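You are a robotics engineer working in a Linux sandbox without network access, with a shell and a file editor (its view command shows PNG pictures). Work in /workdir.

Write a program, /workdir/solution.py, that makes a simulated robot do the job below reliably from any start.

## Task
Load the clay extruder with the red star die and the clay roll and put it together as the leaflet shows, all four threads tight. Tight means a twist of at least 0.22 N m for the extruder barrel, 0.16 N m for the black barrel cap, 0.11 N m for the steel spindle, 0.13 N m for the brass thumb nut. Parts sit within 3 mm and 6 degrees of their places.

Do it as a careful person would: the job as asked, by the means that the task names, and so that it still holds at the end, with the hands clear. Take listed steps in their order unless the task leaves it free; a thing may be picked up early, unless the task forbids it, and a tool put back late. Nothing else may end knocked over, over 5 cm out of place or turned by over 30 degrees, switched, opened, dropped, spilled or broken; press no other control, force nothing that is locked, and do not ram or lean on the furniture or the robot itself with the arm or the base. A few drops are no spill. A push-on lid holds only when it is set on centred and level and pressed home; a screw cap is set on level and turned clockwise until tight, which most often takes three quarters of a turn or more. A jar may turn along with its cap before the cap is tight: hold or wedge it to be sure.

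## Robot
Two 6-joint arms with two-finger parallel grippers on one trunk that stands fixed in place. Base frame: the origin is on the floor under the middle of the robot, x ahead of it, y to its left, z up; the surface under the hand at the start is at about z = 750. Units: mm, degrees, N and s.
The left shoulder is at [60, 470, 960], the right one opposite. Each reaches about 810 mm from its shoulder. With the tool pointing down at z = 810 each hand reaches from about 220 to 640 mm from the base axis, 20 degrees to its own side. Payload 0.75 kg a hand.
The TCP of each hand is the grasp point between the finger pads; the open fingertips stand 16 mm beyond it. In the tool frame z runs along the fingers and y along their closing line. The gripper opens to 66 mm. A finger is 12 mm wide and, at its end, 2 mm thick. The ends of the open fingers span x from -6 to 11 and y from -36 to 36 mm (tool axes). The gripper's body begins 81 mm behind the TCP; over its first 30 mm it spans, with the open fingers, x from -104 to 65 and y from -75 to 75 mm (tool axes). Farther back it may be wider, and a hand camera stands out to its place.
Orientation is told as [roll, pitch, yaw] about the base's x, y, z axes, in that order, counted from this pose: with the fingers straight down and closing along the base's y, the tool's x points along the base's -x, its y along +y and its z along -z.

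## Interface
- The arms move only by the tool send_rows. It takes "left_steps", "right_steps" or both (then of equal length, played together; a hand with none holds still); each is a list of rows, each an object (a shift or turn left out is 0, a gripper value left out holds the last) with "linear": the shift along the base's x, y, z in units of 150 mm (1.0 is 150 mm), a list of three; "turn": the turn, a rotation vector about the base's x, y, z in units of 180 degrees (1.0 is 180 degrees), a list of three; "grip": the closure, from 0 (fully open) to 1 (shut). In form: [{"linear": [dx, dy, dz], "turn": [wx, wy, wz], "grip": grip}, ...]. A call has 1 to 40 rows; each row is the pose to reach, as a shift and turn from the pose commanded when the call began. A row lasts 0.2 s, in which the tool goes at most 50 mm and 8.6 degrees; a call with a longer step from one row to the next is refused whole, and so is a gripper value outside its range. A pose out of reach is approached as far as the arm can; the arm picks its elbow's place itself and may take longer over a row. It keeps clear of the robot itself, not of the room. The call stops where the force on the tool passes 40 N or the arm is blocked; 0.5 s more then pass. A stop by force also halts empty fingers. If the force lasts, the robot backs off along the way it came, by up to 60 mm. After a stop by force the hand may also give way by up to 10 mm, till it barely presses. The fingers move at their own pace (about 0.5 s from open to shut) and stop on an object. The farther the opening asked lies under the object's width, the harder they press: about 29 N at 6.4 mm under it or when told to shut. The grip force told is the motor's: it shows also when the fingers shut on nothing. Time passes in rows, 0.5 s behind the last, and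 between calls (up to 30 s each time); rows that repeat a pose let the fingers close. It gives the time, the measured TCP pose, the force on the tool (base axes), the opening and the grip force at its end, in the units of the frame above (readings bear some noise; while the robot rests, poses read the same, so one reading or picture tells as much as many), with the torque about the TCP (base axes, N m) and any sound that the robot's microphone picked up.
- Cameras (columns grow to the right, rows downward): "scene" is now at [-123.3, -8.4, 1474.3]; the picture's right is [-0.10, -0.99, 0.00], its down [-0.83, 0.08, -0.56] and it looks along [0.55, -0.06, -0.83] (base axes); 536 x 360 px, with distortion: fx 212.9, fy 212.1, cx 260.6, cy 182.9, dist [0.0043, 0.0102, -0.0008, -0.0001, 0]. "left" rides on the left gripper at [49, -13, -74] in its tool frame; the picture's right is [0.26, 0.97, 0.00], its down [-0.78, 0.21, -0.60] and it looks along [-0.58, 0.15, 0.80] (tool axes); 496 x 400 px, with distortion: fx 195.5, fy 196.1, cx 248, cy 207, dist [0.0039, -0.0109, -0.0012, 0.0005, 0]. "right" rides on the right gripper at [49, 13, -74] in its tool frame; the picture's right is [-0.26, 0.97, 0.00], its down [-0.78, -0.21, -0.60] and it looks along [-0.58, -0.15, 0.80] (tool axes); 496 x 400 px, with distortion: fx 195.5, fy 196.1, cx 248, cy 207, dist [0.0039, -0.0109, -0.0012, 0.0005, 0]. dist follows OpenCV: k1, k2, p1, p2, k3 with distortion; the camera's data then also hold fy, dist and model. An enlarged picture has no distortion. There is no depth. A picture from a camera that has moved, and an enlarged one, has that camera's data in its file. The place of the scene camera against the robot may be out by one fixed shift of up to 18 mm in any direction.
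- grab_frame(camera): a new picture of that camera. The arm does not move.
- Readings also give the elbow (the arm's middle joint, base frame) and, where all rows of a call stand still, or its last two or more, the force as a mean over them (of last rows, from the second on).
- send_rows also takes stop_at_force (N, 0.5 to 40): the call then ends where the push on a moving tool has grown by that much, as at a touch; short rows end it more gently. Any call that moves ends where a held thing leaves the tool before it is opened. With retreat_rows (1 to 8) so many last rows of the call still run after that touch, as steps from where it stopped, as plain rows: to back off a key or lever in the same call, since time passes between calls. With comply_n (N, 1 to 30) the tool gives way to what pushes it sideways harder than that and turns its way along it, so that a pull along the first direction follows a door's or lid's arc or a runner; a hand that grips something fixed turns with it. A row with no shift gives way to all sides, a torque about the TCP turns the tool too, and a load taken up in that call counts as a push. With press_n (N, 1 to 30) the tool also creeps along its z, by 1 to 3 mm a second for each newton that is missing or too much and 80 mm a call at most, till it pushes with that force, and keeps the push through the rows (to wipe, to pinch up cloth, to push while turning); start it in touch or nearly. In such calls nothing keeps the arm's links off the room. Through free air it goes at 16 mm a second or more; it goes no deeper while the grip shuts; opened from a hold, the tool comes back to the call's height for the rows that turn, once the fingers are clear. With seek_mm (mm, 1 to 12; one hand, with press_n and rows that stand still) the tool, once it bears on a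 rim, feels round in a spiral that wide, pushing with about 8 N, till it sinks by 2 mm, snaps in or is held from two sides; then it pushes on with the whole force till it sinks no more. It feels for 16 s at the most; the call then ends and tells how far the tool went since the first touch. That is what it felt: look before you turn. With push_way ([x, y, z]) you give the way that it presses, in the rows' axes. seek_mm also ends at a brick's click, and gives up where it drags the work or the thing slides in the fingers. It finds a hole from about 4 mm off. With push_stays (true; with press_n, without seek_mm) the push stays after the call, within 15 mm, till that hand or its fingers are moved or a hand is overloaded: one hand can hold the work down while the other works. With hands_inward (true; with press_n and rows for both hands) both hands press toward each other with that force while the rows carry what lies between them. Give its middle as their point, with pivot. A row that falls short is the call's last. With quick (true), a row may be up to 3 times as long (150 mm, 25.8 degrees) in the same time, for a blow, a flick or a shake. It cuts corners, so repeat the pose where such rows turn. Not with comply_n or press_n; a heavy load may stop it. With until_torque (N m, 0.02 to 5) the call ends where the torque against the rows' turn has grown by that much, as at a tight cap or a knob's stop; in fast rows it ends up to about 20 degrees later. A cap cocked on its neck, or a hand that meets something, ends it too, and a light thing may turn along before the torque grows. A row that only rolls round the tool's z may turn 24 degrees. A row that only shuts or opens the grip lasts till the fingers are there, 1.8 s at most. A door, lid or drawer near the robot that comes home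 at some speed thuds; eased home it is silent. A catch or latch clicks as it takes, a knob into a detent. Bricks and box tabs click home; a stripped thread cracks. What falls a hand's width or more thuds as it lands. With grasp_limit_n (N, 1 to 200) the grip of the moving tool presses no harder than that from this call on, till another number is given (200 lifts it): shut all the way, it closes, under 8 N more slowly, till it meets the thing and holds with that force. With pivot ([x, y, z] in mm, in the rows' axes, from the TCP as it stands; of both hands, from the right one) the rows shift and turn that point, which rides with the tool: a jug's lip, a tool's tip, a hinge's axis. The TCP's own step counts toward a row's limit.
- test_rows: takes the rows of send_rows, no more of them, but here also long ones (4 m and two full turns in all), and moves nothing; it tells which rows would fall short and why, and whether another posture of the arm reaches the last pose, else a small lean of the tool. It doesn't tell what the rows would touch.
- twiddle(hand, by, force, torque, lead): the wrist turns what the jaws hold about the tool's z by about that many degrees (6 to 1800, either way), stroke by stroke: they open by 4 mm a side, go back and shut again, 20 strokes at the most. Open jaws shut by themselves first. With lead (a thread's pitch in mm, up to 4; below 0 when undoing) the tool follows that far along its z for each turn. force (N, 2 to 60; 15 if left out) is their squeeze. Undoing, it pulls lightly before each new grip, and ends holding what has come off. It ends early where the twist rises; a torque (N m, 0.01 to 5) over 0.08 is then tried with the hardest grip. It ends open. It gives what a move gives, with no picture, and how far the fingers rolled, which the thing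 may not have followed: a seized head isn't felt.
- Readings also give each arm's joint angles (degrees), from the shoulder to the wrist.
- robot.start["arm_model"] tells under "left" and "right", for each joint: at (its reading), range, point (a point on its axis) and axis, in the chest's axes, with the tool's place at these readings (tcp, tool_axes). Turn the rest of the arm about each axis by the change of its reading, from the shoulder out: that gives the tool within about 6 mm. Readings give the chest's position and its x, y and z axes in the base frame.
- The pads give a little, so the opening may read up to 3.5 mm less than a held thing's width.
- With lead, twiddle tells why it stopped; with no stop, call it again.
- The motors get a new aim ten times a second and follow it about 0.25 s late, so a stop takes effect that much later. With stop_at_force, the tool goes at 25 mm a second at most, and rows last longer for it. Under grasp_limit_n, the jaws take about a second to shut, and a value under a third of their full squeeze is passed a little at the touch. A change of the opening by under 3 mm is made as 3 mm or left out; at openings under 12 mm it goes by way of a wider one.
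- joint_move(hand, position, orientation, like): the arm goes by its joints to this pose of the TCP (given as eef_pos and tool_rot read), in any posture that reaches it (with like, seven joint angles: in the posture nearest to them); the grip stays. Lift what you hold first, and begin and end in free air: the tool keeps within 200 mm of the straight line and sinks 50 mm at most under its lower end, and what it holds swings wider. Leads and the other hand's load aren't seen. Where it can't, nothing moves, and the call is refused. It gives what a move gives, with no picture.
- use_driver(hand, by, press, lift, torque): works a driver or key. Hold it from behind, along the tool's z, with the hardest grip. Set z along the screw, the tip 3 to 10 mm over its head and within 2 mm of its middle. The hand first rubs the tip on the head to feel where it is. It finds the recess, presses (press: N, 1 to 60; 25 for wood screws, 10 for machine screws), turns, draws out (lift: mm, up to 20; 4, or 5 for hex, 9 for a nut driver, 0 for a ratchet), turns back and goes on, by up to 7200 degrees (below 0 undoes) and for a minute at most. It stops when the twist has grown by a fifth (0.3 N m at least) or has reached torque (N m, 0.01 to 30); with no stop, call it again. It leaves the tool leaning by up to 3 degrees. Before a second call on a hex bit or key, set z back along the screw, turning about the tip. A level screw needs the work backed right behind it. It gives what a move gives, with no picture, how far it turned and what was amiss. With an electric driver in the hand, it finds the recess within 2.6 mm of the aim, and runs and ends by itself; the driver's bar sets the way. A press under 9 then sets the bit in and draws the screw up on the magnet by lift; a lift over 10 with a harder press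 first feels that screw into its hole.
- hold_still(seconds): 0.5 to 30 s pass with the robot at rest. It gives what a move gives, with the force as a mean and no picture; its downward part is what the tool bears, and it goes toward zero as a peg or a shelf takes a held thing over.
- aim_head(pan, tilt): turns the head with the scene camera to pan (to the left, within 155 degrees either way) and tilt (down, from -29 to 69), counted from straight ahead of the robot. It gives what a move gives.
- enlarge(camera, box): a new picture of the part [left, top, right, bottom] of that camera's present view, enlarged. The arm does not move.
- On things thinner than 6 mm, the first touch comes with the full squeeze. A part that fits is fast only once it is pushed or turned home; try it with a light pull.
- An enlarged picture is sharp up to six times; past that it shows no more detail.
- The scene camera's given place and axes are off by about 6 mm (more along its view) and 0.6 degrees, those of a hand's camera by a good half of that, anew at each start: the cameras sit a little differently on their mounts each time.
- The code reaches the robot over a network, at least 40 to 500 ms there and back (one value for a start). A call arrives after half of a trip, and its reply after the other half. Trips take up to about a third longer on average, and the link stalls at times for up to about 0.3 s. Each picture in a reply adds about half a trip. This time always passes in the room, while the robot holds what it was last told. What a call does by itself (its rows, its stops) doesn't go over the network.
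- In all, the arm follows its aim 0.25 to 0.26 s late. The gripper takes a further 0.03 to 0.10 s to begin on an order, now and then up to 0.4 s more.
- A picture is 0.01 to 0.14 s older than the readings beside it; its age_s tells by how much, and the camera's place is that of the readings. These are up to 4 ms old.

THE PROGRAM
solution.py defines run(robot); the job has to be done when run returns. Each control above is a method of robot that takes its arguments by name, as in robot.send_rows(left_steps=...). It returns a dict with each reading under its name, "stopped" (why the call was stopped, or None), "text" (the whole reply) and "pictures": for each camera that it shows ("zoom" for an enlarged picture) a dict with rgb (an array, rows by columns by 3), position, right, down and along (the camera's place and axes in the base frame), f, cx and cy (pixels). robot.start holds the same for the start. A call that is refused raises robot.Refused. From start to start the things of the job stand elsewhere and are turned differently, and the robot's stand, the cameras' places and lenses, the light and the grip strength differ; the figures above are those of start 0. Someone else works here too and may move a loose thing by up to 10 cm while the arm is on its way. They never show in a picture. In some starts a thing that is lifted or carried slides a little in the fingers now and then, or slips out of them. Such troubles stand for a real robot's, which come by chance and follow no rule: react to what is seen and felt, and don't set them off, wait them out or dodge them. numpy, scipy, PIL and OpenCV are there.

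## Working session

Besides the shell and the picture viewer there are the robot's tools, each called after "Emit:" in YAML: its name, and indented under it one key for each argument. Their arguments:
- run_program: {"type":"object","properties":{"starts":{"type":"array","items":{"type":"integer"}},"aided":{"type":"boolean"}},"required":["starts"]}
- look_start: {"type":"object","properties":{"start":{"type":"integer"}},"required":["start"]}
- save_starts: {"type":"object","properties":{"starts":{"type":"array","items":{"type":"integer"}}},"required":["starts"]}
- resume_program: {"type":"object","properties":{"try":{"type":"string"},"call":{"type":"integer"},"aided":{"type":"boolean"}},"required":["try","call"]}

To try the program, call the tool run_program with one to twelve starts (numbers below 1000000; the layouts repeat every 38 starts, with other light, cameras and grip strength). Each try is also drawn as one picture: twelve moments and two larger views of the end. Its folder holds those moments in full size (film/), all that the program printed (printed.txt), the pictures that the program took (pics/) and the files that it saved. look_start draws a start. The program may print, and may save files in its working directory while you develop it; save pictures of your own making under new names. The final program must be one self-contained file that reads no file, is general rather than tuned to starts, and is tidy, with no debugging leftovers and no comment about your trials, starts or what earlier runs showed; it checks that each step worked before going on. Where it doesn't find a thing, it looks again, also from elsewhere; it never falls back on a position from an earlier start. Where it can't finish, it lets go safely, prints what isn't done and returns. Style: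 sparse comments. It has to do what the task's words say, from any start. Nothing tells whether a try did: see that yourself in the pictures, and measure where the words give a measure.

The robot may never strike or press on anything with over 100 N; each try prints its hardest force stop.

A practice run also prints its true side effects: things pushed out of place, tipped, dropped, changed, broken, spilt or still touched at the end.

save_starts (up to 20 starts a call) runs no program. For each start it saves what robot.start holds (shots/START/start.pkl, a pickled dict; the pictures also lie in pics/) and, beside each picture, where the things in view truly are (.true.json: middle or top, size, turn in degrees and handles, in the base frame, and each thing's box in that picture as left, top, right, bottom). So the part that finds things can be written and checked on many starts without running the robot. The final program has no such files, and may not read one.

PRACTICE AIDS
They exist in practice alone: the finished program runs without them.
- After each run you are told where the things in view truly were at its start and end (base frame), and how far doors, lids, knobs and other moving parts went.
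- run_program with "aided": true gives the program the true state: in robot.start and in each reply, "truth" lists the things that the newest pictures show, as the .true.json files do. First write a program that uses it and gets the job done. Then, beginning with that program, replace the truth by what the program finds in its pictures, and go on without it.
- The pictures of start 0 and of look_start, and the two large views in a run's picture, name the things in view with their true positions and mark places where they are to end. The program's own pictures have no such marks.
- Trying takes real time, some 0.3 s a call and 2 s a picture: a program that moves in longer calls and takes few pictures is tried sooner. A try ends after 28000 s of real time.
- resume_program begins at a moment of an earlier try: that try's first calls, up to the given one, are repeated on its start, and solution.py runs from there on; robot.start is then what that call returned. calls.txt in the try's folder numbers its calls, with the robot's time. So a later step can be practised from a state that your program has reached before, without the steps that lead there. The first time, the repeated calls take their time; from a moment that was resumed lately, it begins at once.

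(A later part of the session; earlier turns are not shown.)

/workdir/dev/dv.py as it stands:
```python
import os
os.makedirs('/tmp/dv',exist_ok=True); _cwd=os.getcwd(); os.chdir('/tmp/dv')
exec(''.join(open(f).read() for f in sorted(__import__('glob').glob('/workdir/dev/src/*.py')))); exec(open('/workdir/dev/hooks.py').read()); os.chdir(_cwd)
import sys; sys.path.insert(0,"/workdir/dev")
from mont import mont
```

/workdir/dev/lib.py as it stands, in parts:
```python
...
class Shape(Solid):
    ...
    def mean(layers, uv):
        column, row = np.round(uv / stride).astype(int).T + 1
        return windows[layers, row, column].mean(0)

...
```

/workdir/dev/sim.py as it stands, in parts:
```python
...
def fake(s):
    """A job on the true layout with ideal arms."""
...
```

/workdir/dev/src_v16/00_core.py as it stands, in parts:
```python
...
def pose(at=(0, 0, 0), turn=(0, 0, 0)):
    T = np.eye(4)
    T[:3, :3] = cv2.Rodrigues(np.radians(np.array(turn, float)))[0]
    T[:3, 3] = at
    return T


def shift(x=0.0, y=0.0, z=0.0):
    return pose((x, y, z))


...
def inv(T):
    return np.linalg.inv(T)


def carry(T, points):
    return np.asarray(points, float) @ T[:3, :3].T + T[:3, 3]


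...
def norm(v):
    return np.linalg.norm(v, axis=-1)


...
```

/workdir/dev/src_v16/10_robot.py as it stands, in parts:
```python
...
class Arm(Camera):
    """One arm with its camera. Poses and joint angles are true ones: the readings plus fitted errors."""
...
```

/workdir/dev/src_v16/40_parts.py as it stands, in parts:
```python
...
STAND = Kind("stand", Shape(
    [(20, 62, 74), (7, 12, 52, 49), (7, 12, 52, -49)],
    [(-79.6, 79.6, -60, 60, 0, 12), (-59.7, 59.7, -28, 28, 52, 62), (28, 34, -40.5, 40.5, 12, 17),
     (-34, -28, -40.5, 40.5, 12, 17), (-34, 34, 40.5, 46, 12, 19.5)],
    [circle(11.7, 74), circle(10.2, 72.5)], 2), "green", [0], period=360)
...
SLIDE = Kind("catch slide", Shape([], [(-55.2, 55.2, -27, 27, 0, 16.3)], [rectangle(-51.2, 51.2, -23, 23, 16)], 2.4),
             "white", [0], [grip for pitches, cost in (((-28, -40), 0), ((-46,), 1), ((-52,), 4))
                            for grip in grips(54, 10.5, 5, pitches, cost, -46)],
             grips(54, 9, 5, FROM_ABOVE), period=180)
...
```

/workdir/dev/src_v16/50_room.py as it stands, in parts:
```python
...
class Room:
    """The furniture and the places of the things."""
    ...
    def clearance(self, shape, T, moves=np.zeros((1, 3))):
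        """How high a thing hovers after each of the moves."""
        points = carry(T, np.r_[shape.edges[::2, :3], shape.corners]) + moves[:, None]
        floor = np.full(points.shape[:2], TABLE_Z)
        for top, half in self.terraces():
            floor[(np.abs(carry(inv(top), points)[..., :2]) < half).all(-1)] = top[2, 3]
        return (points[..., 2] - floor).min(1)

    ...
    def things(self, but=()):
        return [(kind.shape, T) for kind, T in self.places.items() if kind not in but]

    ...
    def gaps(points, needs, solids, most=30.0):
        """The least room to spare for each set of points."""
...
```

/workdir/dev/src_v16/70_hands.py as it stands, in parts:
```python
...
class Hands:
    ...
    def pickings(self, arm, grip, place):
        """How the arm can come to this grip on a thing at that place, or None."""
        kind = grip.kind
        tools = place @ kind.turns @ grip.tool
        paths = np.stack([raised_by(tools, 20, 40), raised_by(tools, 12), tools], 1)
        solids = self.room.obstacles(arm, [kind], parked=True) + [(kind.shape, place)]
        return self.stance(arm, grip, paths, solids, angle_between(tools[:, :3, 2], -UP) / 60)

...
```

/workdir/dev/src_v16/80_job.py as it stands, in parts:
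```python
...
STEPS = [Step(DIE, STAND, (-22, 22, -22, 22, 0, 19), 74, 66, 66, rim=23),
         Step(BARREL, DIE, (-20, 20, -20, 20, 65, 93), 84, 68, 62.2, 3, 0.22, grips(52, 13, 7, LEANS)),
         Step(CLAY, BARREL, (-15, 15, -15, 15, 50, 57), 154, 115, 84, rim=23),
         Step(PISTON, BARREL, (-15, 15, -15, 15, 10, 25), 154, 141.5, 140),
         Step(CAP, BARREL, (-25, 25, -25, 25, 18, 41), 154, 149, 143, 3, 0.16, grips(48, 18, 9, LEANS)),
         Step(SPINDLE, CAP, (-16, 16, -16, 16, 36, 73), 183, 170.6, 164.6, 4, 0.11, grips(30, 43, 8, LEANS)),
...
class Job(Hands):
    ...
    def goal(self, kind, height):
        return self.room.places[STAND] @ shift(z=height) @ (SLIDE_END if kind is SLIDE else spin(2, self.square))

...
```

```bash
cd /workdir/dev; cat dev.py; cat ksim.py; cat ksim2.py; cat lib.py; cat t20.py t21.py t22.py
```

```text
NAMES={STAND:'extruder stand',DIE:'red star die',BARREL:'extruder barrel',CLAY:'red clay roll',PISTON:'brass piston',CAP:'black barrel cap',SPINDLE:'steel spindle',HANDLE:'orange handle bar',NUT:'brass thumb nut',SLIDE:'white catch slide',BLUE_DIE:'blue round die',YELLOW_DIE:'yellow square die'}
JOB=[None]; PICS=[0]; _SV=[]
def true_place(link,board,kind):
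    t=link.truth[NAMES[kind]]; T=truth_pose(link,board,NAMES[kind])
    if kind is SLIDE: T=T@spin(2,90)
    tilt=t.get('tilt',0)
    if tilt>60: T=T@spin(1,-tilt if kind is SPINDLE else tilt)
    return T@pose(-kind.shape.middle)
def truth(h,kind,cam='scene'):
    if not h.link.robot.start.get('truth'): return ''
    h.link.truth.pop(NAMES[kind],None); h.link.shoot(cam); t=h.link.truth.get(NAMES[kind]); s=h.link.truth['extruder stand']
    return 'unseen' if t is None else f"T({t['centre'][0]-s['centre'][0]:.0f},{t['centre'][1]-s['centre'][1]:.0f}) z{t['foot_top_z'][0]-760:.0f}-{t['foot_top_z'][1]-760:.0f} yaw{t['yaw']:.0f} tilt{t['tilt']}"
def note(*a):
    h=JOB[0]
    if a[0]=='survey':
        k,sc,T=a[1:]; d=''
        if T is not None and NAMES[k] in getattr(h.link,'truth',{}):
            e=norm((carry(T,k.shape.middle)-carry(true_place(h.link,h.board,k),k.shape.middle))); d=f'[{e:.0f}]' if e>4 else ''
        _SV.append(f"{k.name.split()[-1][:3]}{sc:.2f}{d}"); return
    if _SV: log('survey',*_SV); _SV.clear()
    log(f"{getattr(h.link,'count',0)}|{h.link.state['time_s']:.0f}" if h else '',*[x.name if isinstance(x,Kind) else x for x in a])
def snap(view,items,tag,screens=()):
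    cv2.imwrite(f'v{PICS[0]:03d}_{tag}.jpg',overlay(view,items,screens=screens)[...,::-1]); PICS[0]+=1
import sys
_look,_find=Hands.look,Look.find
def _l(self,camera,kind,*a,**k):
    L=_look(self,camera,kind,*a,**k); L.kind=kind; L.n=PICS[0]; PICS[0]+=1; L.by=sys._getframe(1).f_code.co_name; L.finds=[]
    v=copy.copy(L.view); L.plain=v
    if L.by in('find_square','seen_in_place'): cv2.imwrite(f'v{L.n:03d}_{kind.name.split()[-1]}.jpg',v.rgb[...,::-1]); dump((v,L.screens,kind,L.by,L.across,L.axes,[],dict(self.room.places)),f'v{L.n:03d}.pkl')
    L.places=dict(self.room.places)
    return L
def _fi(L,shape,guesses,span,spread):
    s,T=_find(L,shape,guesses,span,spread)
    if hasattr(L,'n'):
        kind=next(k for k in (L.kind,*NAMES) if k.shape is shape)
        note('look',f'v{L.n}',kind,round(s,2),*(['wide'] if len(guesses)>20 else [turn_between(guesses[0],T).round(1)]),(carry(T,shape.middle)-carry(guesses[0],shape.middle)).round(1))
        L.finds.append((kind,np.array(guesses[:40]),span,spread,s,T))
        best=max(L.finds,key=lambda f:f[4])
        cv2.imwrite(f'v{L.n:03d}_{L.kind.name.split()[-1]}.jpg',overlay(L.view,[(best[0].shape,best[5])],screens=L.screens)[...,::-1])
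        dump((L.plain,L.screens,L.kind,L.by,L.across,L.axes,L.finds,L.places),f'v{L.n:03d}.pkl')
    return s,T
Hands.look,Look.find=_l,_fi
_Sinit=Survey.__init__
def _si(self,room,view,wood):
    _Sinit(self,room,view,wood); cv2.imwrite(f'v{PICS[0]:03d}_survey.jpg',view.rgb[...,::-1]); dump((copy.copy(view).__dict__.__class__({k:v for k,v in view.__dict__.items() if k not in('shading','fields')}),wood,room.frame,list(room.fixed),dict(room.places),list(JOB[0].built) if JOB[0] else [],getattr(JOB[0].link,'truth',None) if JOB[0] else None),f's{PICS[0]:03d}.pkl'); PICS[0]+=1
Survey.__init__=_si
def save(h,name): dump((h.link,h),name+'.pkl'); note('SAVED',name)
def cont(robot,f):
    h=resume(robot,'/workdir/runs/'+f+'.pkl')[1]; JOB[0]=h; return h
"""Kinematic dry run of the whole job with ideal arms and eyes."""
exec(open('/workdir/dev/sim.py').read().split("if __name__")[0])
OUT=[]; VERB=os.environ.get('V')
def note(*a):
    if VERB and a[0].strip() not in('settle','down','stroke','over'): print('   ',*[x.name if isinstance(x,Kind) else x for x in a])
    if a[0]=='TROUBLE':
        import traceback; OUT.append('!'+str(a[1])+'@'+'/'.join(f.name for f in traceback.extract_tb(a[1].__traceback__)[2:-1]))
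    if a[0]=='plan': OUT.append(f"{a[1].name.split()[-1][:3]}:{a[4][0]}{a[5]}"+(f"x{a[6][0]:.0f}" if abs(a[6][0])>12 else '')+f"({a[2]:.0f})"+('>' if a[7] is not None else ''))
    if a[0]=='strokes': OUT.append(f"S{a[1][0]}{a[2]}/{a[4]}")
def truth(*a): return ''
H=[None]
Arm.told_joints=lambda s:s._q
Arm.width=property(lambda s:s._w)

Arm.rest=lambda s,seconds=0:None
Arm.strain=lambda s:np.zeros(6)
Arm.settle=lambda s,T,*a,**k:s.follow(s.line_path(T,s.joints,99))
def _chk(s,q,what):
    h=H[0]; g=h.room.arm_gaps(s,q,s.width,h.room.obstacles(s),s.load() if what=='swing' else None).min()
    if g<-4: OUT.append(f"<{what}{g:.0f}@{sys._getframe(3).f_code.co_name}>")
def _follow(s,path,**k):
    qs=[]
    for q in path:
        if np.isscalar(q):
            s._w=q if q else H[0].expect-1
        else:
            if np.abs(q-s._q).max()>45: OUT.append(f"<jump{np.abs(q-s._q).max():.0f}@{sys._getframe(1).f_code.co_name}/{sys._getframe(2).f_code.co_name}>")
            if not within_limits(q,0): OUT.append(f"<limit@{sys._getframe(1).f_code.co_name}/{sys._getframe(2).f_code.co_name}>")
            s._q=np.array(q); qs.append(q)
    if qs and s._w>H[0].expect+3: _chk(s,np.array(qs),'follow')
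def _swing(s,q):
    _chk(s,np.linspace(s._q,q,30),'swing'); s._q=np.array(q); H[0].swings+=1
Arm.follow=_follow; Arm.swing=_swing
class FakeLook:
    def __init__(s,kind,ok): s.kind,s.ok,s.view,s.screens=kind,ok,None,[]
    def find(s,shape,guesses,*a): return (0.9 if s.ok and shape is s.kind.shape else 0.0),guesses[0]
    def fit(s,shape,T,*a): return 0.0,T
def _look(self,arm,kind,guesses,span,focus=None):
    lens=copy.copy(arm.lens); lens.pose=arm.camera_now(); T=guesses[0]
    e=kind.shape.outline(carry(inv(T),lens.eye))[:,:3]
    if focus is not None: e=e[((e>=focus.min(0))&(e<=focus.max(0))).all(1)]
    share=in_sight(lens,carry(T,e),self.screens(arm,[kind])).mean() if len(e) else 0
    if share<0.3 and not(kind is PISTON and arm.held): OUT.append(f"<see {kind.name.split()[-1]} {share:.2f}@{sys._getframe(1).f_code.co_name}{sys._getframe(1).f_lineno%100}>")
    return FakeLook(kind,share>0.1 and len(guesses)<20)
sided_nut=lambda v,T:T; Hands.look=_look; faces_back=lambda *a:False
Job.seen_in_place=lambda s,step:(float(step.kind in s.built),s.goal(step.kind,step.seat))
def _seek(self,kind): return 0.0,None
Hands.seek=_seek
def _survey(self,tiles=None):
    for a in self.arms: self.park(a)
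    return type('S',(),{'find':lambda s,k:(0,None),'scores':{k:1 for k in self.room.places}})()
Hands.survey=_survey
_push=Job.push_slide
def _ps(s,arm,way):
    f=arm.follow; n=[0]
    def g(path,**k):
        if sys._getframe(1).f_code.co_name!='push_slide': return f(path,**k)
    arm.follow=g
    try: r=_push(s,arm,way)
    finally: del arm.follow
    arm.line(r); return r
Job.push_slide=_ps
Job.tight=staticmethod(lambda *a:True)
_pick=Hands.pick
def _p(self,st): self.expect=st.grip.width; _pick(self,st)
Hands.pick=_p
_strokes=Job.strokes
def _s(self,step):
    st=_strokes(self,step); self.expect=st.grip.width; return st
Job.strokes=_s
def scramble(h,seed):
    r=np.random.default_rng(seed); old=h.board.frame
    F=pose((r.choice([440,440,490,490,540]) -r.uniform(0,12),r.choice([-70,-20,30,80,130]),760))
    h.board.frame=F; places=h.room.places; h.room=Room(F,h.arms); h.room.fixed.append((LEAFLET,F@shift(205,0,-10)))
    for k in (BLUE_DIE,YELLOW_DIE): h.room.places[k]=F@inv(old)@places[k]
    for k,T in places.items():
        if k in h.room.places: continue
        for n in range(999):
            if k is STAND: P=F@pose((r.uniform(-20,80),r.uniform(-320,320),0),(0,0,r.uniform(0,360)))
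            else:
                m=carry(T,k.shape.middle); P=F@pose((r.uniform(-150,150),r.uniform(-360,360),0),(0,0,r.uniform(0,360)))@k.rests[0]
                if n==0 and abs(carry(inv(old),m)[0])<150: P=F@inv(old)@T
            if Room.gaps(carry(P,np.r_[k.shape.skin,k.shape.corners])[None],0.0,h.room.fixed+h.room.things())[0]>12: break
        h.room.places[k]=P
def dry(s):
    h=fake(s%20) if s<20 else None
    if h is None:
        h=fake(s%20); scramble(h,s)
    H[0]=h; h.swings=0; h.expect=0; OUT.clear(); t0=time.time()
    for a in h.arms: a._q,a._w=a.home,66.
    h.square=float(np.random.default_rng(s).uniform(-45,45))
    S=h.room.places[STAND]; head=f"{s} ({S[0,3]:.0f},{S[1,3]:.0f},y{heading(S[:3,0]):.0f})"
    for step in STEPS:
        try: h.finish(step)
        except Trouble as e:
            OUT.append('FAIL'); h.room.places[step.kind]=h.goal(step.kind,step.seat)
            for a in h.arms: a._q,a._w,a.held=a.home,66.,None
    try: h.free_hands()
    except Trouble as e: OUT.append('END!'+str(e))
    o=[k+('' if n==1 else f'*{n}') for k,n in ((k,len(list(g))) for k,g in itertools.groupby(OUT))]
    if os.environ.get('Q'): o=[x for n,x in enumerate(o) if x[0] in'<!FE' or o[min(n+1,len(o)-1)][0] in'<!F']
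    print(head,*o,f"sw{h.swings} {time.time()-t0:.0f}s",flush=True)
if __name__=='__main__':
    L=eval(sys.argv[1]); L=[L] if isinstance(L,int) else list(L)
    for n,s in enumerate(L):
        if len(sys.argv)>2 and n%2!=int(sys.argv[2]): continue
        dry(s)
"""Dry run with one part lying in each of its other ways."""
exec(open('/workdir/dev/ksim.py').read().split("if __name__=='__main__':")[0])
sided_nut=lambda v,T:T
def dry2(s,which):
  for kind,n in which:
    h=fake(s%20); H[0]=h; h.swings=0; h.expect=0; OUT.clear()
    for a in h.arms: a._q,a._w=a.home,66.
    for step in STEPS:
        if step.kind is kind: break
        h.built.append(step.kind); h.room.places[step.kind]=h.goal(step.kind,step.seat)
    r=np.random.default_rng(s); m=carry(h.room.places[kind],kind.shape.middle)
    T=pose((m[0],m[1],760),(0,0,r.uniform(0,360)))@kind.rests[n]
    h.room.places[kind]=shift(z=-h.room.clearance(kind.shape,T)[0])@T
    h.tried=[]; t0=time.time(); P=h.plan; c=[0]
    def plan(step):
        c[0]+=1
        if c[0]>4: raise Trouble('long')
        return P(step)
    h.plan=plan
    try: h.put_in(h.fetch(step),step)
    except Trouble as e: OUT.append('FAIL '+str(e)[:40])
    OUT.append(f'{time.time()-t0:.0f}s')
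    print(s,kind.name[-4:],n,*[k+('' if c==1 else f'*{c}') for k,c in ((k,len(list(g))) for k,g in itertools.groupby(OUT))],flush=True)
for n,s in enumerate(range(int(os.environ.get('N',20)))):
    if n%2==int(sys.argv[2]): dry2(s,eval(sys.argv[1]))
"""Loads and assembles the clay extruder. Lengths are in mm, angles in degrees."""
import copy
import itertools

import cv2
import numpy as np
from scipy.ndimage import gaussian_filter1d
from scipy.optimize import least_squares
from scipy.spatial import ConvexHull
from scipy.spatial.transform import Rotation

TABLE_Z, BOARD_Z = 750.0, 760.0
BOARD_HALF = np.array([160.0, 400.0])
UP = np.array([0.0, 0.0, 1.0])


class Trouble(Exception):
    """A step did not work."""


# ---------------------------------------------------------------- geometry

def pose(at=(0, 0, 0), turn=(0, 0, 0)):
    T = np.eye(4)
    T[:3, :3] = cv2.Rodrigues(np.radians(np.array(turn, float)))[0]
    T[:3, 3] = at
    return T


def shift(x=0.0, y=0.0, z=0.0):
    return pose((x, y, z))


def spin(axis, angle):
    """Turn about the x (0), y (1) or z (2) axis; the angle may be an array."""
    a = np.radians(angle)
    T = np.zeros(np.shape(a) + (4, 4))
    i, j = (axis + 1) % 3, (axis + 2) % 3
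    T[..., 3, 3] = T[..., axis, axis] = 1
    T[..., i, i] = T[..., j, j] = np.cos(a)
    T[..., j, i] = np.sin(a)
    T[..., i, j] = -np.sin(a)
    return T


def inv(T):
    return np.linalg.inv(T)


def carry(T, points):
    return np.asarray(points, float) @ T[:3, :3].T + T[:3, 3]


def turn_between(A, B):
    return Rotation.from_matrix(B[:3, :3] @ A[:3, :3].T).as_rotvec(degrees=True)


def nudged(T, by=(0, 0, 0), turn=(0, 0, 0), about=None):
    """T turned about a point (its own origin by default) and shifted, in base axes."""
    about = T[:3, 3] if about is None else np.asarray(about, float)
    return pose(about + by, turn) @ pose(-about) @ T


def norm(v):
    return np.linalg.norm(v, axis=-1)


def unit(v):
    return v / np.maximum(norm(v), 1e-9)[..., None]


def wrap(angle, period=360.0):
    return (angle + period / 2) % period - period / 2


def angle_between(a, b):
    return np.degrees(np.arccos(np.clip(np.sum(unit(a) * unit(b), -1), -1, 1)))


def turn_onto(a, b):
    return unit(np.cross(a, b)) * angle_between(a, b)


def heading(v):
    return np.degrees(np.arctan2(v[1], v[0]))


# ---------------------------------------------------------------- arm kinematics

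TOOL_DOWN = spin(1, 180.0)
UPPER, CRANK, FOREARM, HAND = 300.0, 60.0, 300.0, 199.6
JOINT_LOW = np.array([-175.0, -104, 2, -175, -105, -175])
JOINT_HIGH = np.array([175.0, 70, 178, 175, 126, 175])


def shoulder(side):
    return np.array([60.0, 470.0 * side, 960.0])


def links(side, q):
    """Frames at the shoulder, elbow, wrist and TCP."""
    q = np.moveaxis(np.asarray(q, float), -1, 0)
    upper = pose(shoulder(side)) @ spin(2, -side * q[0]) @ spin(1, q[1])
    elbow = upper @ shift(CRANK, 0, UPPER) @ spin(1, q[2])
    wrist = elbow @ shift(z=FOREARM) @ spin(2, -side * q[3]) @ spin(1, q[4])
    return upper, elbow, wrist, wrist @ spin(2, -side * q[5]) @ shift(z=HAND)


def forward(side, q):
    return links(side, q)[3]


def inverse(side, T):
    """Both wrist postures for each pose, shape (..., 2, 6); NaN where out of reach."""
    d = T[..., :3, 3] - HAND * T[..., :3, 2] - shoulder(side)
    upper, crank = np.hypot(CRANK, UPPER), np.degrees(np.arctan2(CRANK, UPPER))
    cos = (norm(d) ** 2 - upper ** 2 - FOREARM ** 2) / (2 * upper * FOREARM)
    bend = np.arccos(np.clip(cos, -1, 1))
    swing = np.degrees(np.arctan2(d[..., 1], d[..., 0]))
    lean = np.degrees(np.arctan2(norm(d[..., :2]), d[..., 2])
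                      - np.arctan2(FOREARM * np.sin(bend), upper + FOREARM * np.cos(bend)))
    bend = np.degrees(bend)
    M = spin(1, -lean - bend) @ spin(2, -swing) @ T
    roll = np.degrees(np.arctan2(M[..., 1, 2], M[..., 0, 2]))
    pitch = np.degrees(np.arccos(np.clip(M[..., 2, 2], -1, 1)))
    twist = np.degrees(np.arctan2(M[..., 2, 1], -M[..., 2, 0]))
    q = np.stack([np.stack([-side * swing, lean - crank, bend + crank, wrap(-side * roll + flip),
                            sign * pitch, wrap(-side * twist + flip)], -1)
                  for sign, flip in ((1, 0), (-1, 180))], -2)
    return np.where((np.abs(cos) <= 1)[..., None, None], q, np.nan)


def nearest_posture(side, T, near):
    both = near + wrap(inverse(side, T) - near)
    return both[np.argmin(np.abs(both - near).sum(-1))]


def droop(side, q):
    """How far the joints give under the arm's own weight."""
    _, elbow, wrist, tool = links(side, q)
    out = unit((wrist[:3, 3] - shoulder(side)) * [1, 1, 0])
    e, w, t = ((T[:3, 3] - shoulder(side)) @ out for T in (elbow, wrist, tool @ shift(z=-120)))
    return np.array([0, 1.33 * (e + t) + 0.7 * w, 0.66 * (w - e) + 1.25 * (t - e), 0, 0, 0]) / 1000


# ---------------------------------------------------------------- robot
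< truncated lines 328-1908 >
...), 1.0, 92.0))
        view = self.head.close_up(mouth.reshape(-1, 3))
        _, red, yellow = tones(view.sample(view.project(mouth)))
        note("clay", np.mean((red > 0.25) & (red > yellow)))
        return np.mean((red > 0.25) & (red > yellow)) > 0.12

    def inspect(self, arm, step):
        """Checks that a part just put in sits level at its height; one that does not counts as loose again."""
        kind, place = step.kind, self.room.places[step.kind]
        guesses = [place @ shift(z=z) for z in np.arange(0, min(step.entry - step.rest + 3, 15), 2.5)]
        spread = (3, 3, 3, 2, 2, 3)
        if kind is CLAY:
            support, seen = float(self.clay_shows()), place
        else:
            support, seen = self.look(arm, kind, guesses, 3, spread, step.focus)
            if support < 0.55:
                self.viewpoint(arm, kind, step.focus, arm.joints)
                guesses += [T @ spin(2, yaw) @ spin(1, tilt) @ spin(2, -yaw)
                            for T in guesses[1::2] for yaw in range(0, 360, 45) for tilt in (8, 16)]
                support, seen = self.look(arm, kind, guesses, 8, spread, step.focus)
        off = inv(place) @ seen
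        note("inspect", support, off[:3, 3], angle_between(off[:3, 2], UP), truth(self, kind))
        self.built.remove(kind)
        if support < 0.42:
            del self.room.places[kind]
            self.survey()
            if kind in self.room.places:
                raise Trouble(f"the {kind.name} did not stay in its place")
            print(f"The {kind.name} could not be made out in its place, nor anywhere else.")
            place = self.goal(kind, step.rest if step.turns else step.seat)
        elif off[2, 3] > 3.5 or angle_between(off[:3, 2], UP) > 6 or kind is SLIDE and norm(off[:2, 3]) > 2.4:
            self.room.places[kind], self.perched = seen, kind
            raise Trouble(f"the {kind.name} is not seated")
        self.room.places[kind] = place
        self.built.append(kind)

    # ------------------------------------------------------------ putting in

    def fetch(self, step):
        """Takes the part in a grip in which it can go in, by way of the board if need be; gives the arm."""
        for _ in range(4):
            self.survey()
            if step.kind not in self.room.places:
                self.seek(step.kind)
            taking, down = self.plan(step)
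            self.tried.append((taking.arm, taking.grip))
            self.pick(taking)
            if down is None:
                return taking.arm
            self.put_down(down)
        raise Trouble(f"no good grip on the {step.kind.name} was found")

    def bring(self, arm, step):
        """Takes the held part to just before its place; gives the tool's poses on the way in."""
        stance = self.placings(arm, arm.held, step)
        if stance is None:
            raise Trouble(f"the {step.kind.name} cannot be put in place as it is held")
        note("placing", stance.cost, stance.joints[1])
        way = inv(self.room.places[STAND]) @ stance.tools @ inv(arm.held.tool)
        if step.kind is SLIDE:
            self.find_rails(arm, stance.joints[0])
        else:
            self.find_axis(arm, step.host, stance.joints[0])
        self.go(arm, stance.joints[0])
        self.check_hold(arm)
        return self.room.places[STAND] @ way[:-1] @ arm.held.tool

    def insert(self, arm, tool, depth):
        """Lowers the held part by `depth` to the tool's pose and works it in where it catches; gives that pose as felt."""
        foot = inv(arm.held.tool)[:3, 3]

        def off():
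            return carry(arm.tool, foot) - carry(tool, foot)

        for above, stride in ((8, 6), (4, 3)):
            if off()[2] > depth + above + 1:
                arm.line(nudged(tool, (0, 0, depth + above)), stride)
        arm.settle(nudged(tool, (0, 0, depth + 2.5)), 0.9, foot)
        note("over", off(), turn_between(tool, arm.tool))
        catches = 0
        while off()[2] > 1.2 and catches < (2 if off()[2] < 2.5 else 7):
            start, centre = off()[2], carry(tool, foot)
            if catches:
                # The twist runs clockwise only, so that no thread is undone once the part has dropped in.
                share = np.linspace(0, 1, 21)[1:]
                sway = (0.8 + 0.55 * catches) * np.sqrt(np.abs(np.sin(np.pi * share)))
                twist = (2.5 + 0.7 * catches) * np.minimum(10 * share, 1.2 - 2.2 * share)
                poses = [nudged(tool, (r * np.cos(a), r * np.sin(a), max(start - 5, -4)), (0, 0, yaw), centre)
                         for r, a, yaw in zip(sway, 4 * np.pi * share, twist)]
            else:
                poses = [nudged(tool, (0, 0, z)) for z in np.linspace(start, max(start - 7, -3), 4)[1:]]
            arm.follow([arm.line_path(T, arm.joints, 99)[-1] for T in poses])
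            note("down", catches, off(), turn_between(tool, arm.tool), arm.reading("force"))
            sank = start - off()[2] > 1.5
            if sank and catches:
                tool = nudged(tool, off() * [0.6, 0.6, 0], turn_between(tool, arm.tool) * UP, centre)
            catches = 0 if sank else catches + 1
        return tool

    def push_slide(self, arm, way):
        """Takes the slide in just over the rails, sets it down short of the stop and pushes it home."""
        onward = self.room.places[STAND][:3, 1]
        short, lift = nudged(way[-1], -3.5 * onward), way[1][2, 3] - way[-1][2, 3]
        arm.line(way[1], 6)
        arm.settle(way[1], 1.5, inv(arm.held.tool)[:3, 3], 0.5)
        arm.line(way[2], 8)
        arm.settle(way[2], 2.0, inv(arm.held.tool)[:3, 3], 0.5)
        arm.line(nudged(short, (0, 0, lift)), 8)
        tool = self.insert(arm, short, lift - 3.5)
        aside = np.cross(onward, UP)
        wiggle = [nudged(tool, 7.5 * share * onward + 2 * np.sin(4 * np.pi * share) * aside - 2 * UP)
                  for share in np.linspace(0, 1, 17)[1:]]
        arm.follow([arm.line_path(T, arm.joints, 99)[-1] for T in wiggle + wiggle[-1:]])
        note("slide", (inv(self.room.places[STAND]) @ arm.carried)[:3, 3], arm.reading("force"))
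        return way[-1]

    def put_in(self, arm, step):
        kind = step.kind
        for _ in range(3):
            way = self.bring(arm, step)
            tool = self.push_slide(arm, way) if kind is SLIDE else self.insert(arm, way[-1], step.entry - step.rest)
            goal = tool @ inv(arm.held.tool)
            arm.relax()
            self.measure_hold(arm)
            off = inv(goal) @ arm.carried
            note("rest", off[:3, 3], angle_between(off[:3, 2], UP), truth(self, kind))
            if off[2, 3] < (15 if kind is CLAY else 3.5) and angle_between(off[:3, 2], UP) < 7 and arm.held.fits(arm.width):
                break
            for T in way[-2::-1]:
                arm.line(T, 8)
        else:
            raise Trouble(f"the {kind.name} does not go in")
        width, arm.held = arm.width + 9 if kind is PISTON else arm.held.opening, None
        self.room.places[kind] = goal @ shift(z=0 if step.turns else step.seat - step.rest)
        self.built.append(kind)
        if step.turns:
            before = arm.tool
            arm.follow(self.swing_path(arm, arm.joints, shift(z=-2) @ before, 0, -75))
            self.to_turn, self.free_torques = 360 * step.turns + turn_between(before, arm.tool)[2], []
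        self.let_go(arm, width)
        self.inspect(arm, step)

    # ------------------------------------------------------------ screwing

    def swing_path(self, arm, q, tool, start, end):
        """Postures for the tool turned about the assembly's axis, as far as the arm can follow."""
        path = []
        for T in self.turned(tool, np.linspace(start, end, int(abs(end - start) / 7.6) + 2)[1:]):
            last, q = q, arm.posture_near(T, q)
            if not (np.isfinite(awkwardness(q)) and np.abs(q - last).max() < 30):
                break
            path.append(q)
        return path or [arm.joints]

    def thread_height(self, step):
        return step.seat + (step.rest - step.seat) * max(self.to_turn, 0) / (360 * step.turns)

    def check_thread(self, arm, step, near):
        """Compares the part's height with the turns made."""
        kind, reckoned = step.kind, self.thread_height(step)
        self.room.places[kind] = self.goal(kind, reckoned)
        height = self.find_axis(arm, kind, near, 2.0)
        note("height", height, reckoned, truth(self, kind))
        if height > reckoned + 3.5:
            self.built.remove(kind)
            self.room.places[kind], self.perched = self.goal(kind, height), kind
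            raise Trouble(f"the thread of the {kind.name} has not taken")

    def screw(self, step):
        """Long strokes while the thread is known to run free, then short steps till the twist is felt."""
        kind, stance = step.kind, self.strokes(step)
        arm, grip, span = stance.arm, stance.grip, 5.0 * (len(stance.tools) - 1)
        self.tried.append((arm, grip))
        self.make_way(arm)
        arm.grip(grip.opening)
        start = inv(self.goal(kind, step.seat)) @ stance.tools[0]
        self.check_thread(arm, step, stance.joints[0])
        tool = self.room.places[kind] @ start
        self.go(arm, arm.line_path(raised_by(tool, 20, 40), stance.joints[0], 99)[-1])
        arm.line(raised_by(tool, 3, 3), 8)
        arm.settle(tool, 2.0, upright=0.6)
        angle, lift, felt = 0.0, 0.0, [0.0, 0.0]
        while not self.tight(step, felt):
            if self.to_turn < -500:
                self.to_turn = 0.0
                raise Trouble(f"the {kind.name} does not get tight")
            turn = min(self.to_turn - 20, span) if self.to_turn > 40 and felt[-1] < step.torque else 10.0
            path = []
            if angle == 0 or angle + turn > span:
                tool = self.goal(kind, self.thread_height(step) + lift) @ start
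                path = self.swing_path(arm, arm.joints, tool, -angle, 0)
                path, angle = [grip.opening] + path + path[-1:] + [0], 0.0
            turning = self.swing_path(arm, path[-2] if path else arm.joints, shift(z=-1.5) @ tool, -angle, -angle - turn)
            arm.follow(path + turning + 2 * turning[-1:])
            if not grip.fits(arm.width):
                raise Trouble(f"the {kind.name} is not between the fingers")
            angle, self.to_turn = angle + turn, self.to_turn - turn
            if path:
                lift = np.clip(lift - 0.4 * (arm.tool - self.goal(kind, self.thread_height(step)) @ start)[2, 3], -5, 5)
            torque = arm.reading("ft_torque")[2]
            felt.append(torque - np.median(self.free_torques) if len(self.free_torques) > 2 else 0.0)
            if felt[-1] < 0.4 * step.torque + 0.03:
                self.free_torques.append(torque)
            note("stroke", self.to_turn, arm.width, torque, felt[-1], (arm.tool - self.turned(self.goal(kind, self.thread_height(step)) @ start, -angle))[:3, 3], truth(self, kind) if kind is NUT and path else "")
        arm.grip(grip.opening)
        self.let_go(arm, grip.opening)
        self.to_turn = 0.0
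        self.check_thread(arm, step, arm.joints)
        if kind is SPINDLE:
            self.find_square(arm)

    @staticmethod
    def tight(step, felt):
        """Whether the last torques, less the arm's own friction, show a tight thread."""
        needed = step.torque
        return (felt[-1] > 2 * needed + 0.08 or (min(felt[-2:]) > 0.7 * needed and max(felt[-2:]) > 1.2 * needed + 0.05)
                or (len(felt) > 12 and np.mean(felt[-10:]) > 0.6 * needed and max(felt[-10:]) > needed + 0.03))

    def do(self, step):
        if step.kind not in self.built:
            self.put_in(self.fetch(step), step)
        if step.turns:
            self.screw(step)

    def finish(self, step):
        """Does a step, anew after each mishap."""
        self.tried = []
        for attempt in range(8):
            try:
                if attempt:
                    self.free_hands()
                return self.do(step)
            except Trouble as trouble:
                note("TROUBLE", trouble)
                last = trouble
        raise last
_c2=Link.call
def _c3(self,name,**k):
    r=_c2(self,name,**k)
    if name in('joint_move','send_rows') and getattr(self,'watch',0):
        self.truth.pop('extruder barrel',None); _c2(self,'grab_frame',camera='scene'); t=self.truth.get('extruder barrel')
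        note('W',name,r['left_eef_pos'],r['left_joint angles'],r['left_elbow'],t and (t['centre'],t['yaw'],t['tilt']))
    return r
Link.call=_c3
def run(robot):
    job=JOB[0]=Job(robot); job.get_ready(); job.link.watch=1
    job.finish(STEPS[0])
def run(robot):
    h=Job(robot); h.get_ready(); step=STEPS[6]
    note('start',truth(h,HANDLE))
    def get(_):
        h.free_hands(); h.tried=[]
        return h.fetch(step)
    arm=retrying(get,range(3)); note('got',truth(h,HANDLE,arm.name))
    for gap in (0,3):
        F=h.board.frame; ways=[]
        for y in range(-330,331,30):
            P=F@pose((-160-11-13,y,-10),(0,0,90))
            pts=carry(P,HANDLE.shape.corners)[None]
            if h.room.gaps(carry(P,HANDLE.shape.skin)[None],0,h.room.things([HANDLE]),60.)[0]>25:
                s=h.pickings(arm,arm.held,P)
                if s: ways.append((s.cost,s,P))
        _,s,P=min(ways,key=first); h.put_down(s); note('put',truth(h,HANDLE,arm.name))
        tool=P@shift(y=22)@shift(z=4)@BLADES[0].tool
        tool=min((tool,P@shift(y=22)@shift(z=4)@spin(2,180)@BLADES[0].tool),key=lambda T:awkwardness(arm.postures(T)).min())
        arm.grip(0); q=arm.postures(nudged(tool,30*UP)); h.go(arm,q[awkwardness(q).argmin()]); arm.line(tool,5); arm.settle(tool,1.2,upright=0.8)
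        arm.trace([nudged(tool,x*F[:3,0]) for x in list(range(0,24-gap,1))+[23-gap]*3]); arm.line(nudged(tool,15*F[:3,0]+30*UP)); h.park(arm)
        h.link.shoot('scene'); b=h.link.truth['extruder ware board']
        note('pushed',truth(h,HANDLE),'gap',carry(inv(F),truth_pose(h.link,h.board,NAMES[HANDLE])[:3,3]))
        h.sighted={}; h.room.places[HANDLE]=P@shift(y=-13)
        arm=retrying(get,range(3)); note('got',truth(h,HANDLE,arm.name))
    h.free_hands()
_sc=Hands.scrape_clear
def _s(self,kind):
    _sc(self,kind); self.make_way(self.head); note('scraped',truth(self,kind),carry(inv(self.board.frame),truth_pose(self.link,self.board,NAMES[kind])[:3,3]))
Hands.scrape_clear=_s
def run(robot):
    h=Job(robot); h.get_ready(); step=STEPS[8]
    note('start',truth(h,SLIDE),truth(h,STAND))
    inspect=Job.inspect; left=[2]
    def again(self,step):
        inspect(self,step); note('RESULT',truth(self,SLIDE),truth(self,STAND))
        if left[0]:
            left[0]-=1; s,seen=self.seen_in_place(step)
            self.built.remove(SLIDE); self.room.places[SLIDE],self.perched=seen,SLIDE
            raise Trouble('forced')
    Job.inspect=again
    try: h.finish(step)
    except Trouble as t: note('FAILED',t)
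    h.free_hands(); note('END',truth(h,SLIDE),truth(h,STAND))
```

```bash
cd /workdir/dev; cat sim.py | head -50; cat ed.py; grep -n "leaflet\|LEAFLET" src/60_survey.py
```

```text
exec(open('/workdir/dev/dv.py').read()); exec(open('/workdir/dev/dev.py').read())
import glob,json
def fake(s):
    """A job on the true layout with ideal arms."""
    st=pickle.load(open(f'/workdir/shots/{s}/start.pkl','rb')); rb=type('R',(),{'start':st})
    h=Job(rb); h.link.truth={}
    for g in glob.glob(f'/workdir/shots/{s}/pics/*.true.json'):
        T=json.load(open(g))
        for t in (T if isinstance(T,list) else T['things']): h.link.truth.setdefault(t['name'],t)
    b=h.link.truth['extruder ware board']; h.board=type('B',(),{'frame':pose([*b['centre'][:2],760],(0,0,b['yaw']+90))})
    h.room=Room(h.board.frame,h.arms); h.built=[STAND]
    l=h.link.truth.get('extruder leaflet'); h.room.fixed.append((LEAFLET,pose([*l['centre'][:2],750],(0,0,l['yaw']+90))@shift(-68) if l else h.board.frame@shift(205,0,-10)))
    for k in NAMES:
        if NAMES[k] in h.link.truth: h.room.places[k]=true_place(h.link,h.board,k)
    return h
if __name__=='__main__':
  note=lambda *a:None
  for s in eval(sys.argv[1]):
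    h=fake(s); o=[]; t0=time.time()
    for step in STEPS:
        k=step.kind; r=k.name.split()[-1][:3]+':'
        try:
            if k not in h.room.places: raise Trouble('unseen')
            if k is HANDLE: h.square=float(sys.argv[2]) if len(sys.argv)>2 else 0.
            for n in range(3):
                t,d=h.plan(step); r+=f"{t.arm.name[0]}{t.grip.pitch}"+(f"x{t.grip.tool[0,3]:.0f}" if abs(t.grip.tool[0,3])>12 else '')+f"({t.cost:.0f}"
                if d is None: r+=f",{h.placings(t.arm,t.grip,step).cost:.0f})"; break
                r+=')>'; h.room.places[k]=d.tools[-1]@inv(d.grip.tool)
            if step.turns: h.room.places[k]=h.goal(k,step.seat); w=h.strokes(step); r+=f"S{w.arm.name[0]}{w.grip.pitch}/{5*len(w.tools)-5}"
        except Trouble as e: r+='!!'+str(e)[:22]
        h.room.places[k]=h.goal(k,step.seat); o.append(r); h.tried=[]
    print(s,' '.join(o),round(time.time()-t0),flush=True)
def edit(p,*pairs):
    p='/workdir/dev/src/'+p; s=open(p).read()
    for a,b in pairs:
        if isinstance(a,tuple):
            i=s.index(a[0]); j=s.index(a[1],i) if a[1] else len(s); s=s[:i]+b+s[j:]
        else:
            assert s.count(a)==1,(p,a,s.count(a)); s=s.replace(a,b)
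    open(p,'w').write(s)
90:    def find_leaflet(self):
94:        found = search(LEAFLET_FOOT, poses, view, (), 90, 2, self.paints["paper"])
96:        self.room.fixed.append((LEAFLET, place))
97:        self.explain(LEAFLET, place)
```

```bash
cd /workdir/dev; cat > reach.py <<'E'
"""Share of random resting poses, by place on the board, that no grip can take."""
exec(open('/workdir/dev/sim.py').read().split("if __name__")[0])
note=lambda *a:None
Arm.told_joints=lambda s:s.home
def takeable(h,k,T):
    for arm in h.arms:
        for g in k.grips:
            if h.pickings(arm,g,T): return True
    return False
def sample(h,k,r,lo=(-170,-420),hi=(190,420)):
    while True:
        P=h.board.frame@pose((*r.uniform(lo,hi),0),(0,0,r.uniform(0,360)))@k.rests[r.integers(len(k.firm_rests))]
        P=shift(z=-h.room.clearance(k.shape,P)[0])@P
        pts=carry(P,np.r_[k.shape.skin,k.shape.corners])[None]
        if Room.gaps(pts,0.0,h.room.fixed+h.room.things([k]))[0]>(0 if k is not SLIDE else -9) and Room.gaps(pts,0.0,h.room.things([k]))[0]>0: return P
if __name__=='__main__':
  for k in eval(sys.argv[1]):
    out=[]
    for s in range(20):
        h=fake(s); r=np.random.default_rng(s)
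        for st in STEPS:
            if st.kind is k: break
            h.built.append(st.kind); h.room.places[st.kind]=h.goal(st.kind,st.seat)
        home=carry(h.room.places[k],k.shape.middle) if k in h.room.places else None
        for n in range(int(sys.argv[2])):
            P=sample(h,k,r); h.room.places[k]=P
            m=carry(P,k.shape.middle); loc=carry(inv(h.board.frame),m)
            out.append((s,*loc[:2],*m[:2],takeable(h,k,P),norm((m-h.room.places[STAND][:3,3])[:2]),norm((m-home)[:2]) if home is not None else 999))
    o=np.array(out,float); bad=o[:,5]==0
    print(k.name,'bad %.3f'%bad.mean(),'by x',[ '%.2f'%bad[(o[:,1]>a)&(o[:,1]<=a+60)].mean() for a in range(-170,190,60)],'near stand %.2f'%bad[o[:,6]<130].mean(),'within 100 of home %.2f (%d)'%(bad[o[:,7]<100].mean(),(o[:,7]<100).sum()),flush=True)
E
(timeout 550 python3 reach.py "[SLIDE,HANDLE,DIE,BARREL,CLAY]" 40 > /tmp/r1.txt 2>&1 &) ; timeout 550 python3 reach.py "[SPINDLE,NUT,PISTON,CAP]" 40 > /tmp/r2.txt 2>&1; sleep 5; cat /tmp/r1.txt /tmp/r2.txt
```

```text
catch slide bad 0.035 by x ['0.01', '0.00', '0.00', '0.01', '0.04', '0.18'] near stand 0.20 within 100 of home 0.00 (80)
handle bar bad 0.049 by x ['0.00', '0.00', '0.00', '0.01', '0.06', '0.24'] near stand 0.18 within 100 of home 0.01 (95)
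red star die bad 0.041 by x ['0.00', '0.00', '0.00', '0.00', '0.03', '0.19'] near stand 0.19 within 100 of home 0.01 (88)
barrel bad 0.011 by x ['0.00', '0.00', '0.00', '0.00', '0.00', '0.06'] near stand 0.10 within 100 of home 0.00 (102)
clay roll bad 0.031 by x ['0.04', '0.00', '0.01', '0.00', '0.01', '0.12'] near stand 0.09 within 100 of home 0.03 (80)
spindle bad 0.011 by x ['0.00', '0.00', '0.00', '0.00', '0.00', '0.06'] near stand 0.08 within 100 of home 0.00 (67)
thumb nut bad 0.048 by x ['0.00', '0.01', '0.00', '0.00', '0.02', '0.25'] near stand 0.20 within 100 of home 0.02 (65)
piston bad 0.034 by x ['0.00', '0.00', '0.00', '0.00', '0.02', '0.17'] near stand 0.15 within 100 of home 0.00 (82)
barrel cap bad 0.020 by x ['0.00', '0.00', '0.00', '0.00', '0.01', '0.11'] near stand 0.14 within 100 of home 0.00 (84)
```

```bash
cd /workdir/dev; sed -n 1,135p src/30_shapes.py
```

```text
# ---------------------------------------------------------------- shapes and their edges in pictures

def circle(radius, z, count=None, x=0.0):
    """An edge as rows of a point and the step to the next one."""
    count = count or int(np.clip(radius * 2.4, 16, 48))
    a = np.linspace(0, 2 * np.pi, count, endpoint=False)
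    cos, sin, step = np.cos(a), np.sin(a), 2 * np.pi * radius / count
    return np.c_[x + radius * cos, radius * sin, np.full(count, z), -step * sin, step * cos, np.zeros(count)]


def segment(a, b, step=3.0):
    a, b = np.array(a, float), np.array(b, float)
    count = int(np.clip(norm(b - a) / step, 4, 20))
    return np.c_[a + np.outer((np.arange(count) + 0.5) / count, b - a), np.tile((b - a) / count, (count, 1))]


def rectangle(x0, x1, y0, y1, z):
    corners = [(x0, y0, z), (x1, y0, z), (x1, y1, z), (x0, y1, z)]
    return np.concatenate([segment(corners[k - 1], corners[k]) for k in range(4)])


class Solid:
    """A union of convex pieces, each given by its corner points."""

    def __init__(self, pieces):
        self.pieces = [np.array(piece, float) for piece in pieces]
        planes = [np.unique(ConvexHull(piece).equations.round(5), axis=0) for piece in self.pieces]
        self.starts = np.cumsum([0] + [len(p) for p in planes[:-1]])
        self.planes = np.concatenate(planes)
        self.corners = np.concatenate(self.pieces)
        self.middle = (self.corners.min(0) + self.corners.max(0)) / 2
        self.radius = norm(self.corners - self.middle).max()

    def gap(self, points):
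        """A lower bound of each point's distance; negative inside."""
        heights = points @ self.planes[:, :3].T + self.planes[:, 3]
        return np.maximum.reduceat(heights, self.starts, axis=-1).min(-1)

    def hides(self, points, eye, grow=-0.15):
        near, far = (p @ self.planes[:, :3].T + self.planes[:, 3] - grow for p in (points, eye))
        cut = near / np.where(near == far, 1e-9, near - far)
        enter = np.maximum.reduceat(np.where(near > 0, np.where(far > 0, 2, cut), 0), self.starts, axis=-1)
        leave = np.minimum.reduceat(np.where(far > 0, cut, 1), self.starts, axis=-1)
        return (enter < leave).any(-1)


def drum_corners(radius, low, high, x=0.0):
    return np.r_[circle(radius, low, 20, x), circle(radius, high, 20, x)][:, :3]


def block_corners(*limits):
    return np.array(list(itertools.product(limits[:2], limits[2:4], limits[4:])), float)


class Shape(Solid):
    """Drums (radius, low, high, x) and blocks (x0, x1, y0, y1, z0, z1), with further edges drawn on them."""

    def __init__(self, drums=(), blocks=(), marks=(), rounding=0.0, rims=True):
        self.drums = [tuple(drum) + (0.0,) * (4 - len(drum)) for drum in drums]
        super().__init__([drum_corners(*drum) for drum in self.drums] + [block_corners(*b) for b in blocks])
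        lines = [(edges, 0 * UP, 0 * UP) for edges in marks]
        for radius, low, high, x in self.drums if rims else ():
            for z, face in ((low, -UP), (high, UP)):
                lines.append((circle(radius, z, x=x), circle(radius, 0)[:, :3] / radius, face))
        for limits in np.reshape(blocks, (-1, 3, 2)) if rims else ():
            for axis, i, j in itertools.product(range(3), (0, 1), (0, 1)):
                along, one, other = np.roll(np.eye(3), -axis, 0)
                corner = one * limits[:, i] + other * limits[:, j]
                ends = [corner + along * limits[:, k] for k in (0, 1)]
                lines.append((segment(*ends), one * (2 * i - 1), other * (2 * j - 1)))
        self.edges = np.concatenate([edges for edges, _, _ in lines])
        self.faces = np.concatenate([np.stack(np.broadcast_arrays(edges[:, :3], a, b)[1:], 1) for edges, a, b in lines])
        beyond = self.edges[:, None, :3] + 0.5 * self.faces - 0.4 * self.faces[:, ::-1]
        self.faces *= rounding * (self.gap(beyond) > 0).all(1)[:, None, None]
        self.skin = self.spread_points(0.8)

    def spread_points(self, inset, step=4.0):
        """Points just under the surface."""
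        low, high = self.corners.min(0), self.corners.max(0)
        step = max(step, self.radius / 11)
        axes = [np.linspace(a + inset, b - inset, int((b - a) / step) + 2) for a, b in zip(low, high)]
        points = np.stack(np.meshgrid(*axes), -1).reshape(-1, 3)
        gap = self.gap(points)
        return points[(gap < -inset / 2) & (gap > -step)]

    def outline(self, eye):
        """The edge points that can be seen from there, with their directions."""
        facing = np.einsum("nij,nj->ni", self.faces, eye - self.edges[:, :3])
        shares = unit(np.where((facing > 0).all(1, keepdims=True), 1.0, np.abs(facing[:, ::-1])))
        edges, insets = [self.edges], [np.einsum("ni,nij->nj", shares - 1, self.faces)]
        for radius, low, high, x in self.drums:
            d = eye[:2] - [x, 0]
            if norm(d) > radius + 1:
                for a in np.arctan2(d[1], d[0]) + np.array([-1, 1]) * np.arccos(radius / norm(d)):
                    foot = [x + radius * np.cos(a), radius * np.sin(a)]
                    edges.append(segment(foot + [low], foot + [high]))
                    insets.append(0 * edges[-1][:, :3])
        edges, insets = np.concatenate(edges), np.concatenate(insets)
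        return np.c_[edges[:, :3] + insets, edges[:, 3:]][~self.hides(edges[:, :3], eye)]


def detail(whole, shape):
    """A piece of a larger solid, to be fitted by itself."""
    shape.hides = whole.hides
    return shape


def tapered_square(*levels):
    """Corners and edges of a post with these (half width, height)."""
    rings = [[(x * half, y * half, z) for x, y in ((1, 1), (-1, 1), (-1, -1), (1, -1))] for half, z in levels]
    edges = [segment(ring[k - 1], ring[k], 1.2) for ring in rings for k in range(4)]
    edges += [segment(a, b, 1.0) for low, high in zip(rings, rings[1:]) for a, b in zip(low, high)]
    return np.reshape(rings, (-1, 3)), edges


def in_sight(view, points, screens):
    """Which points are in the picture and not behind one of the screens, each a solid and its pose."""
    free = (view.margin(view.project(points)) > 3) & ((points - view.eye) @ view.pose[:3, 2] > 5)
    for solid, T in screens:
        if free.any():
            back = inv(T)
            free[free] = ~solid.hides(carry(back, points[free]), carry(back, view.eye), grow=0.8)
    return free


def drawn(shape, T, view, screens=()):
    """Visible edge points in the shape's frame, their pixels, the normals there and their shares of the whole."""
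    edges = shape.outline(carry(inv(T), view.eye))
    edges = edges[in_sight(view, carry(T, edges[:, :3]), screens)]
    uv = view.project(carry(T, edges[:, :3]))
    along = view.project(carry(T, edges[:, :3] + 0.02 * edges[:, 3:])) - uv
    return edges[:, :3], uv, unit(along)[:, ::-1] * [1, -1], norm(along) / max(norm(along).sum(), 1e-9)
```

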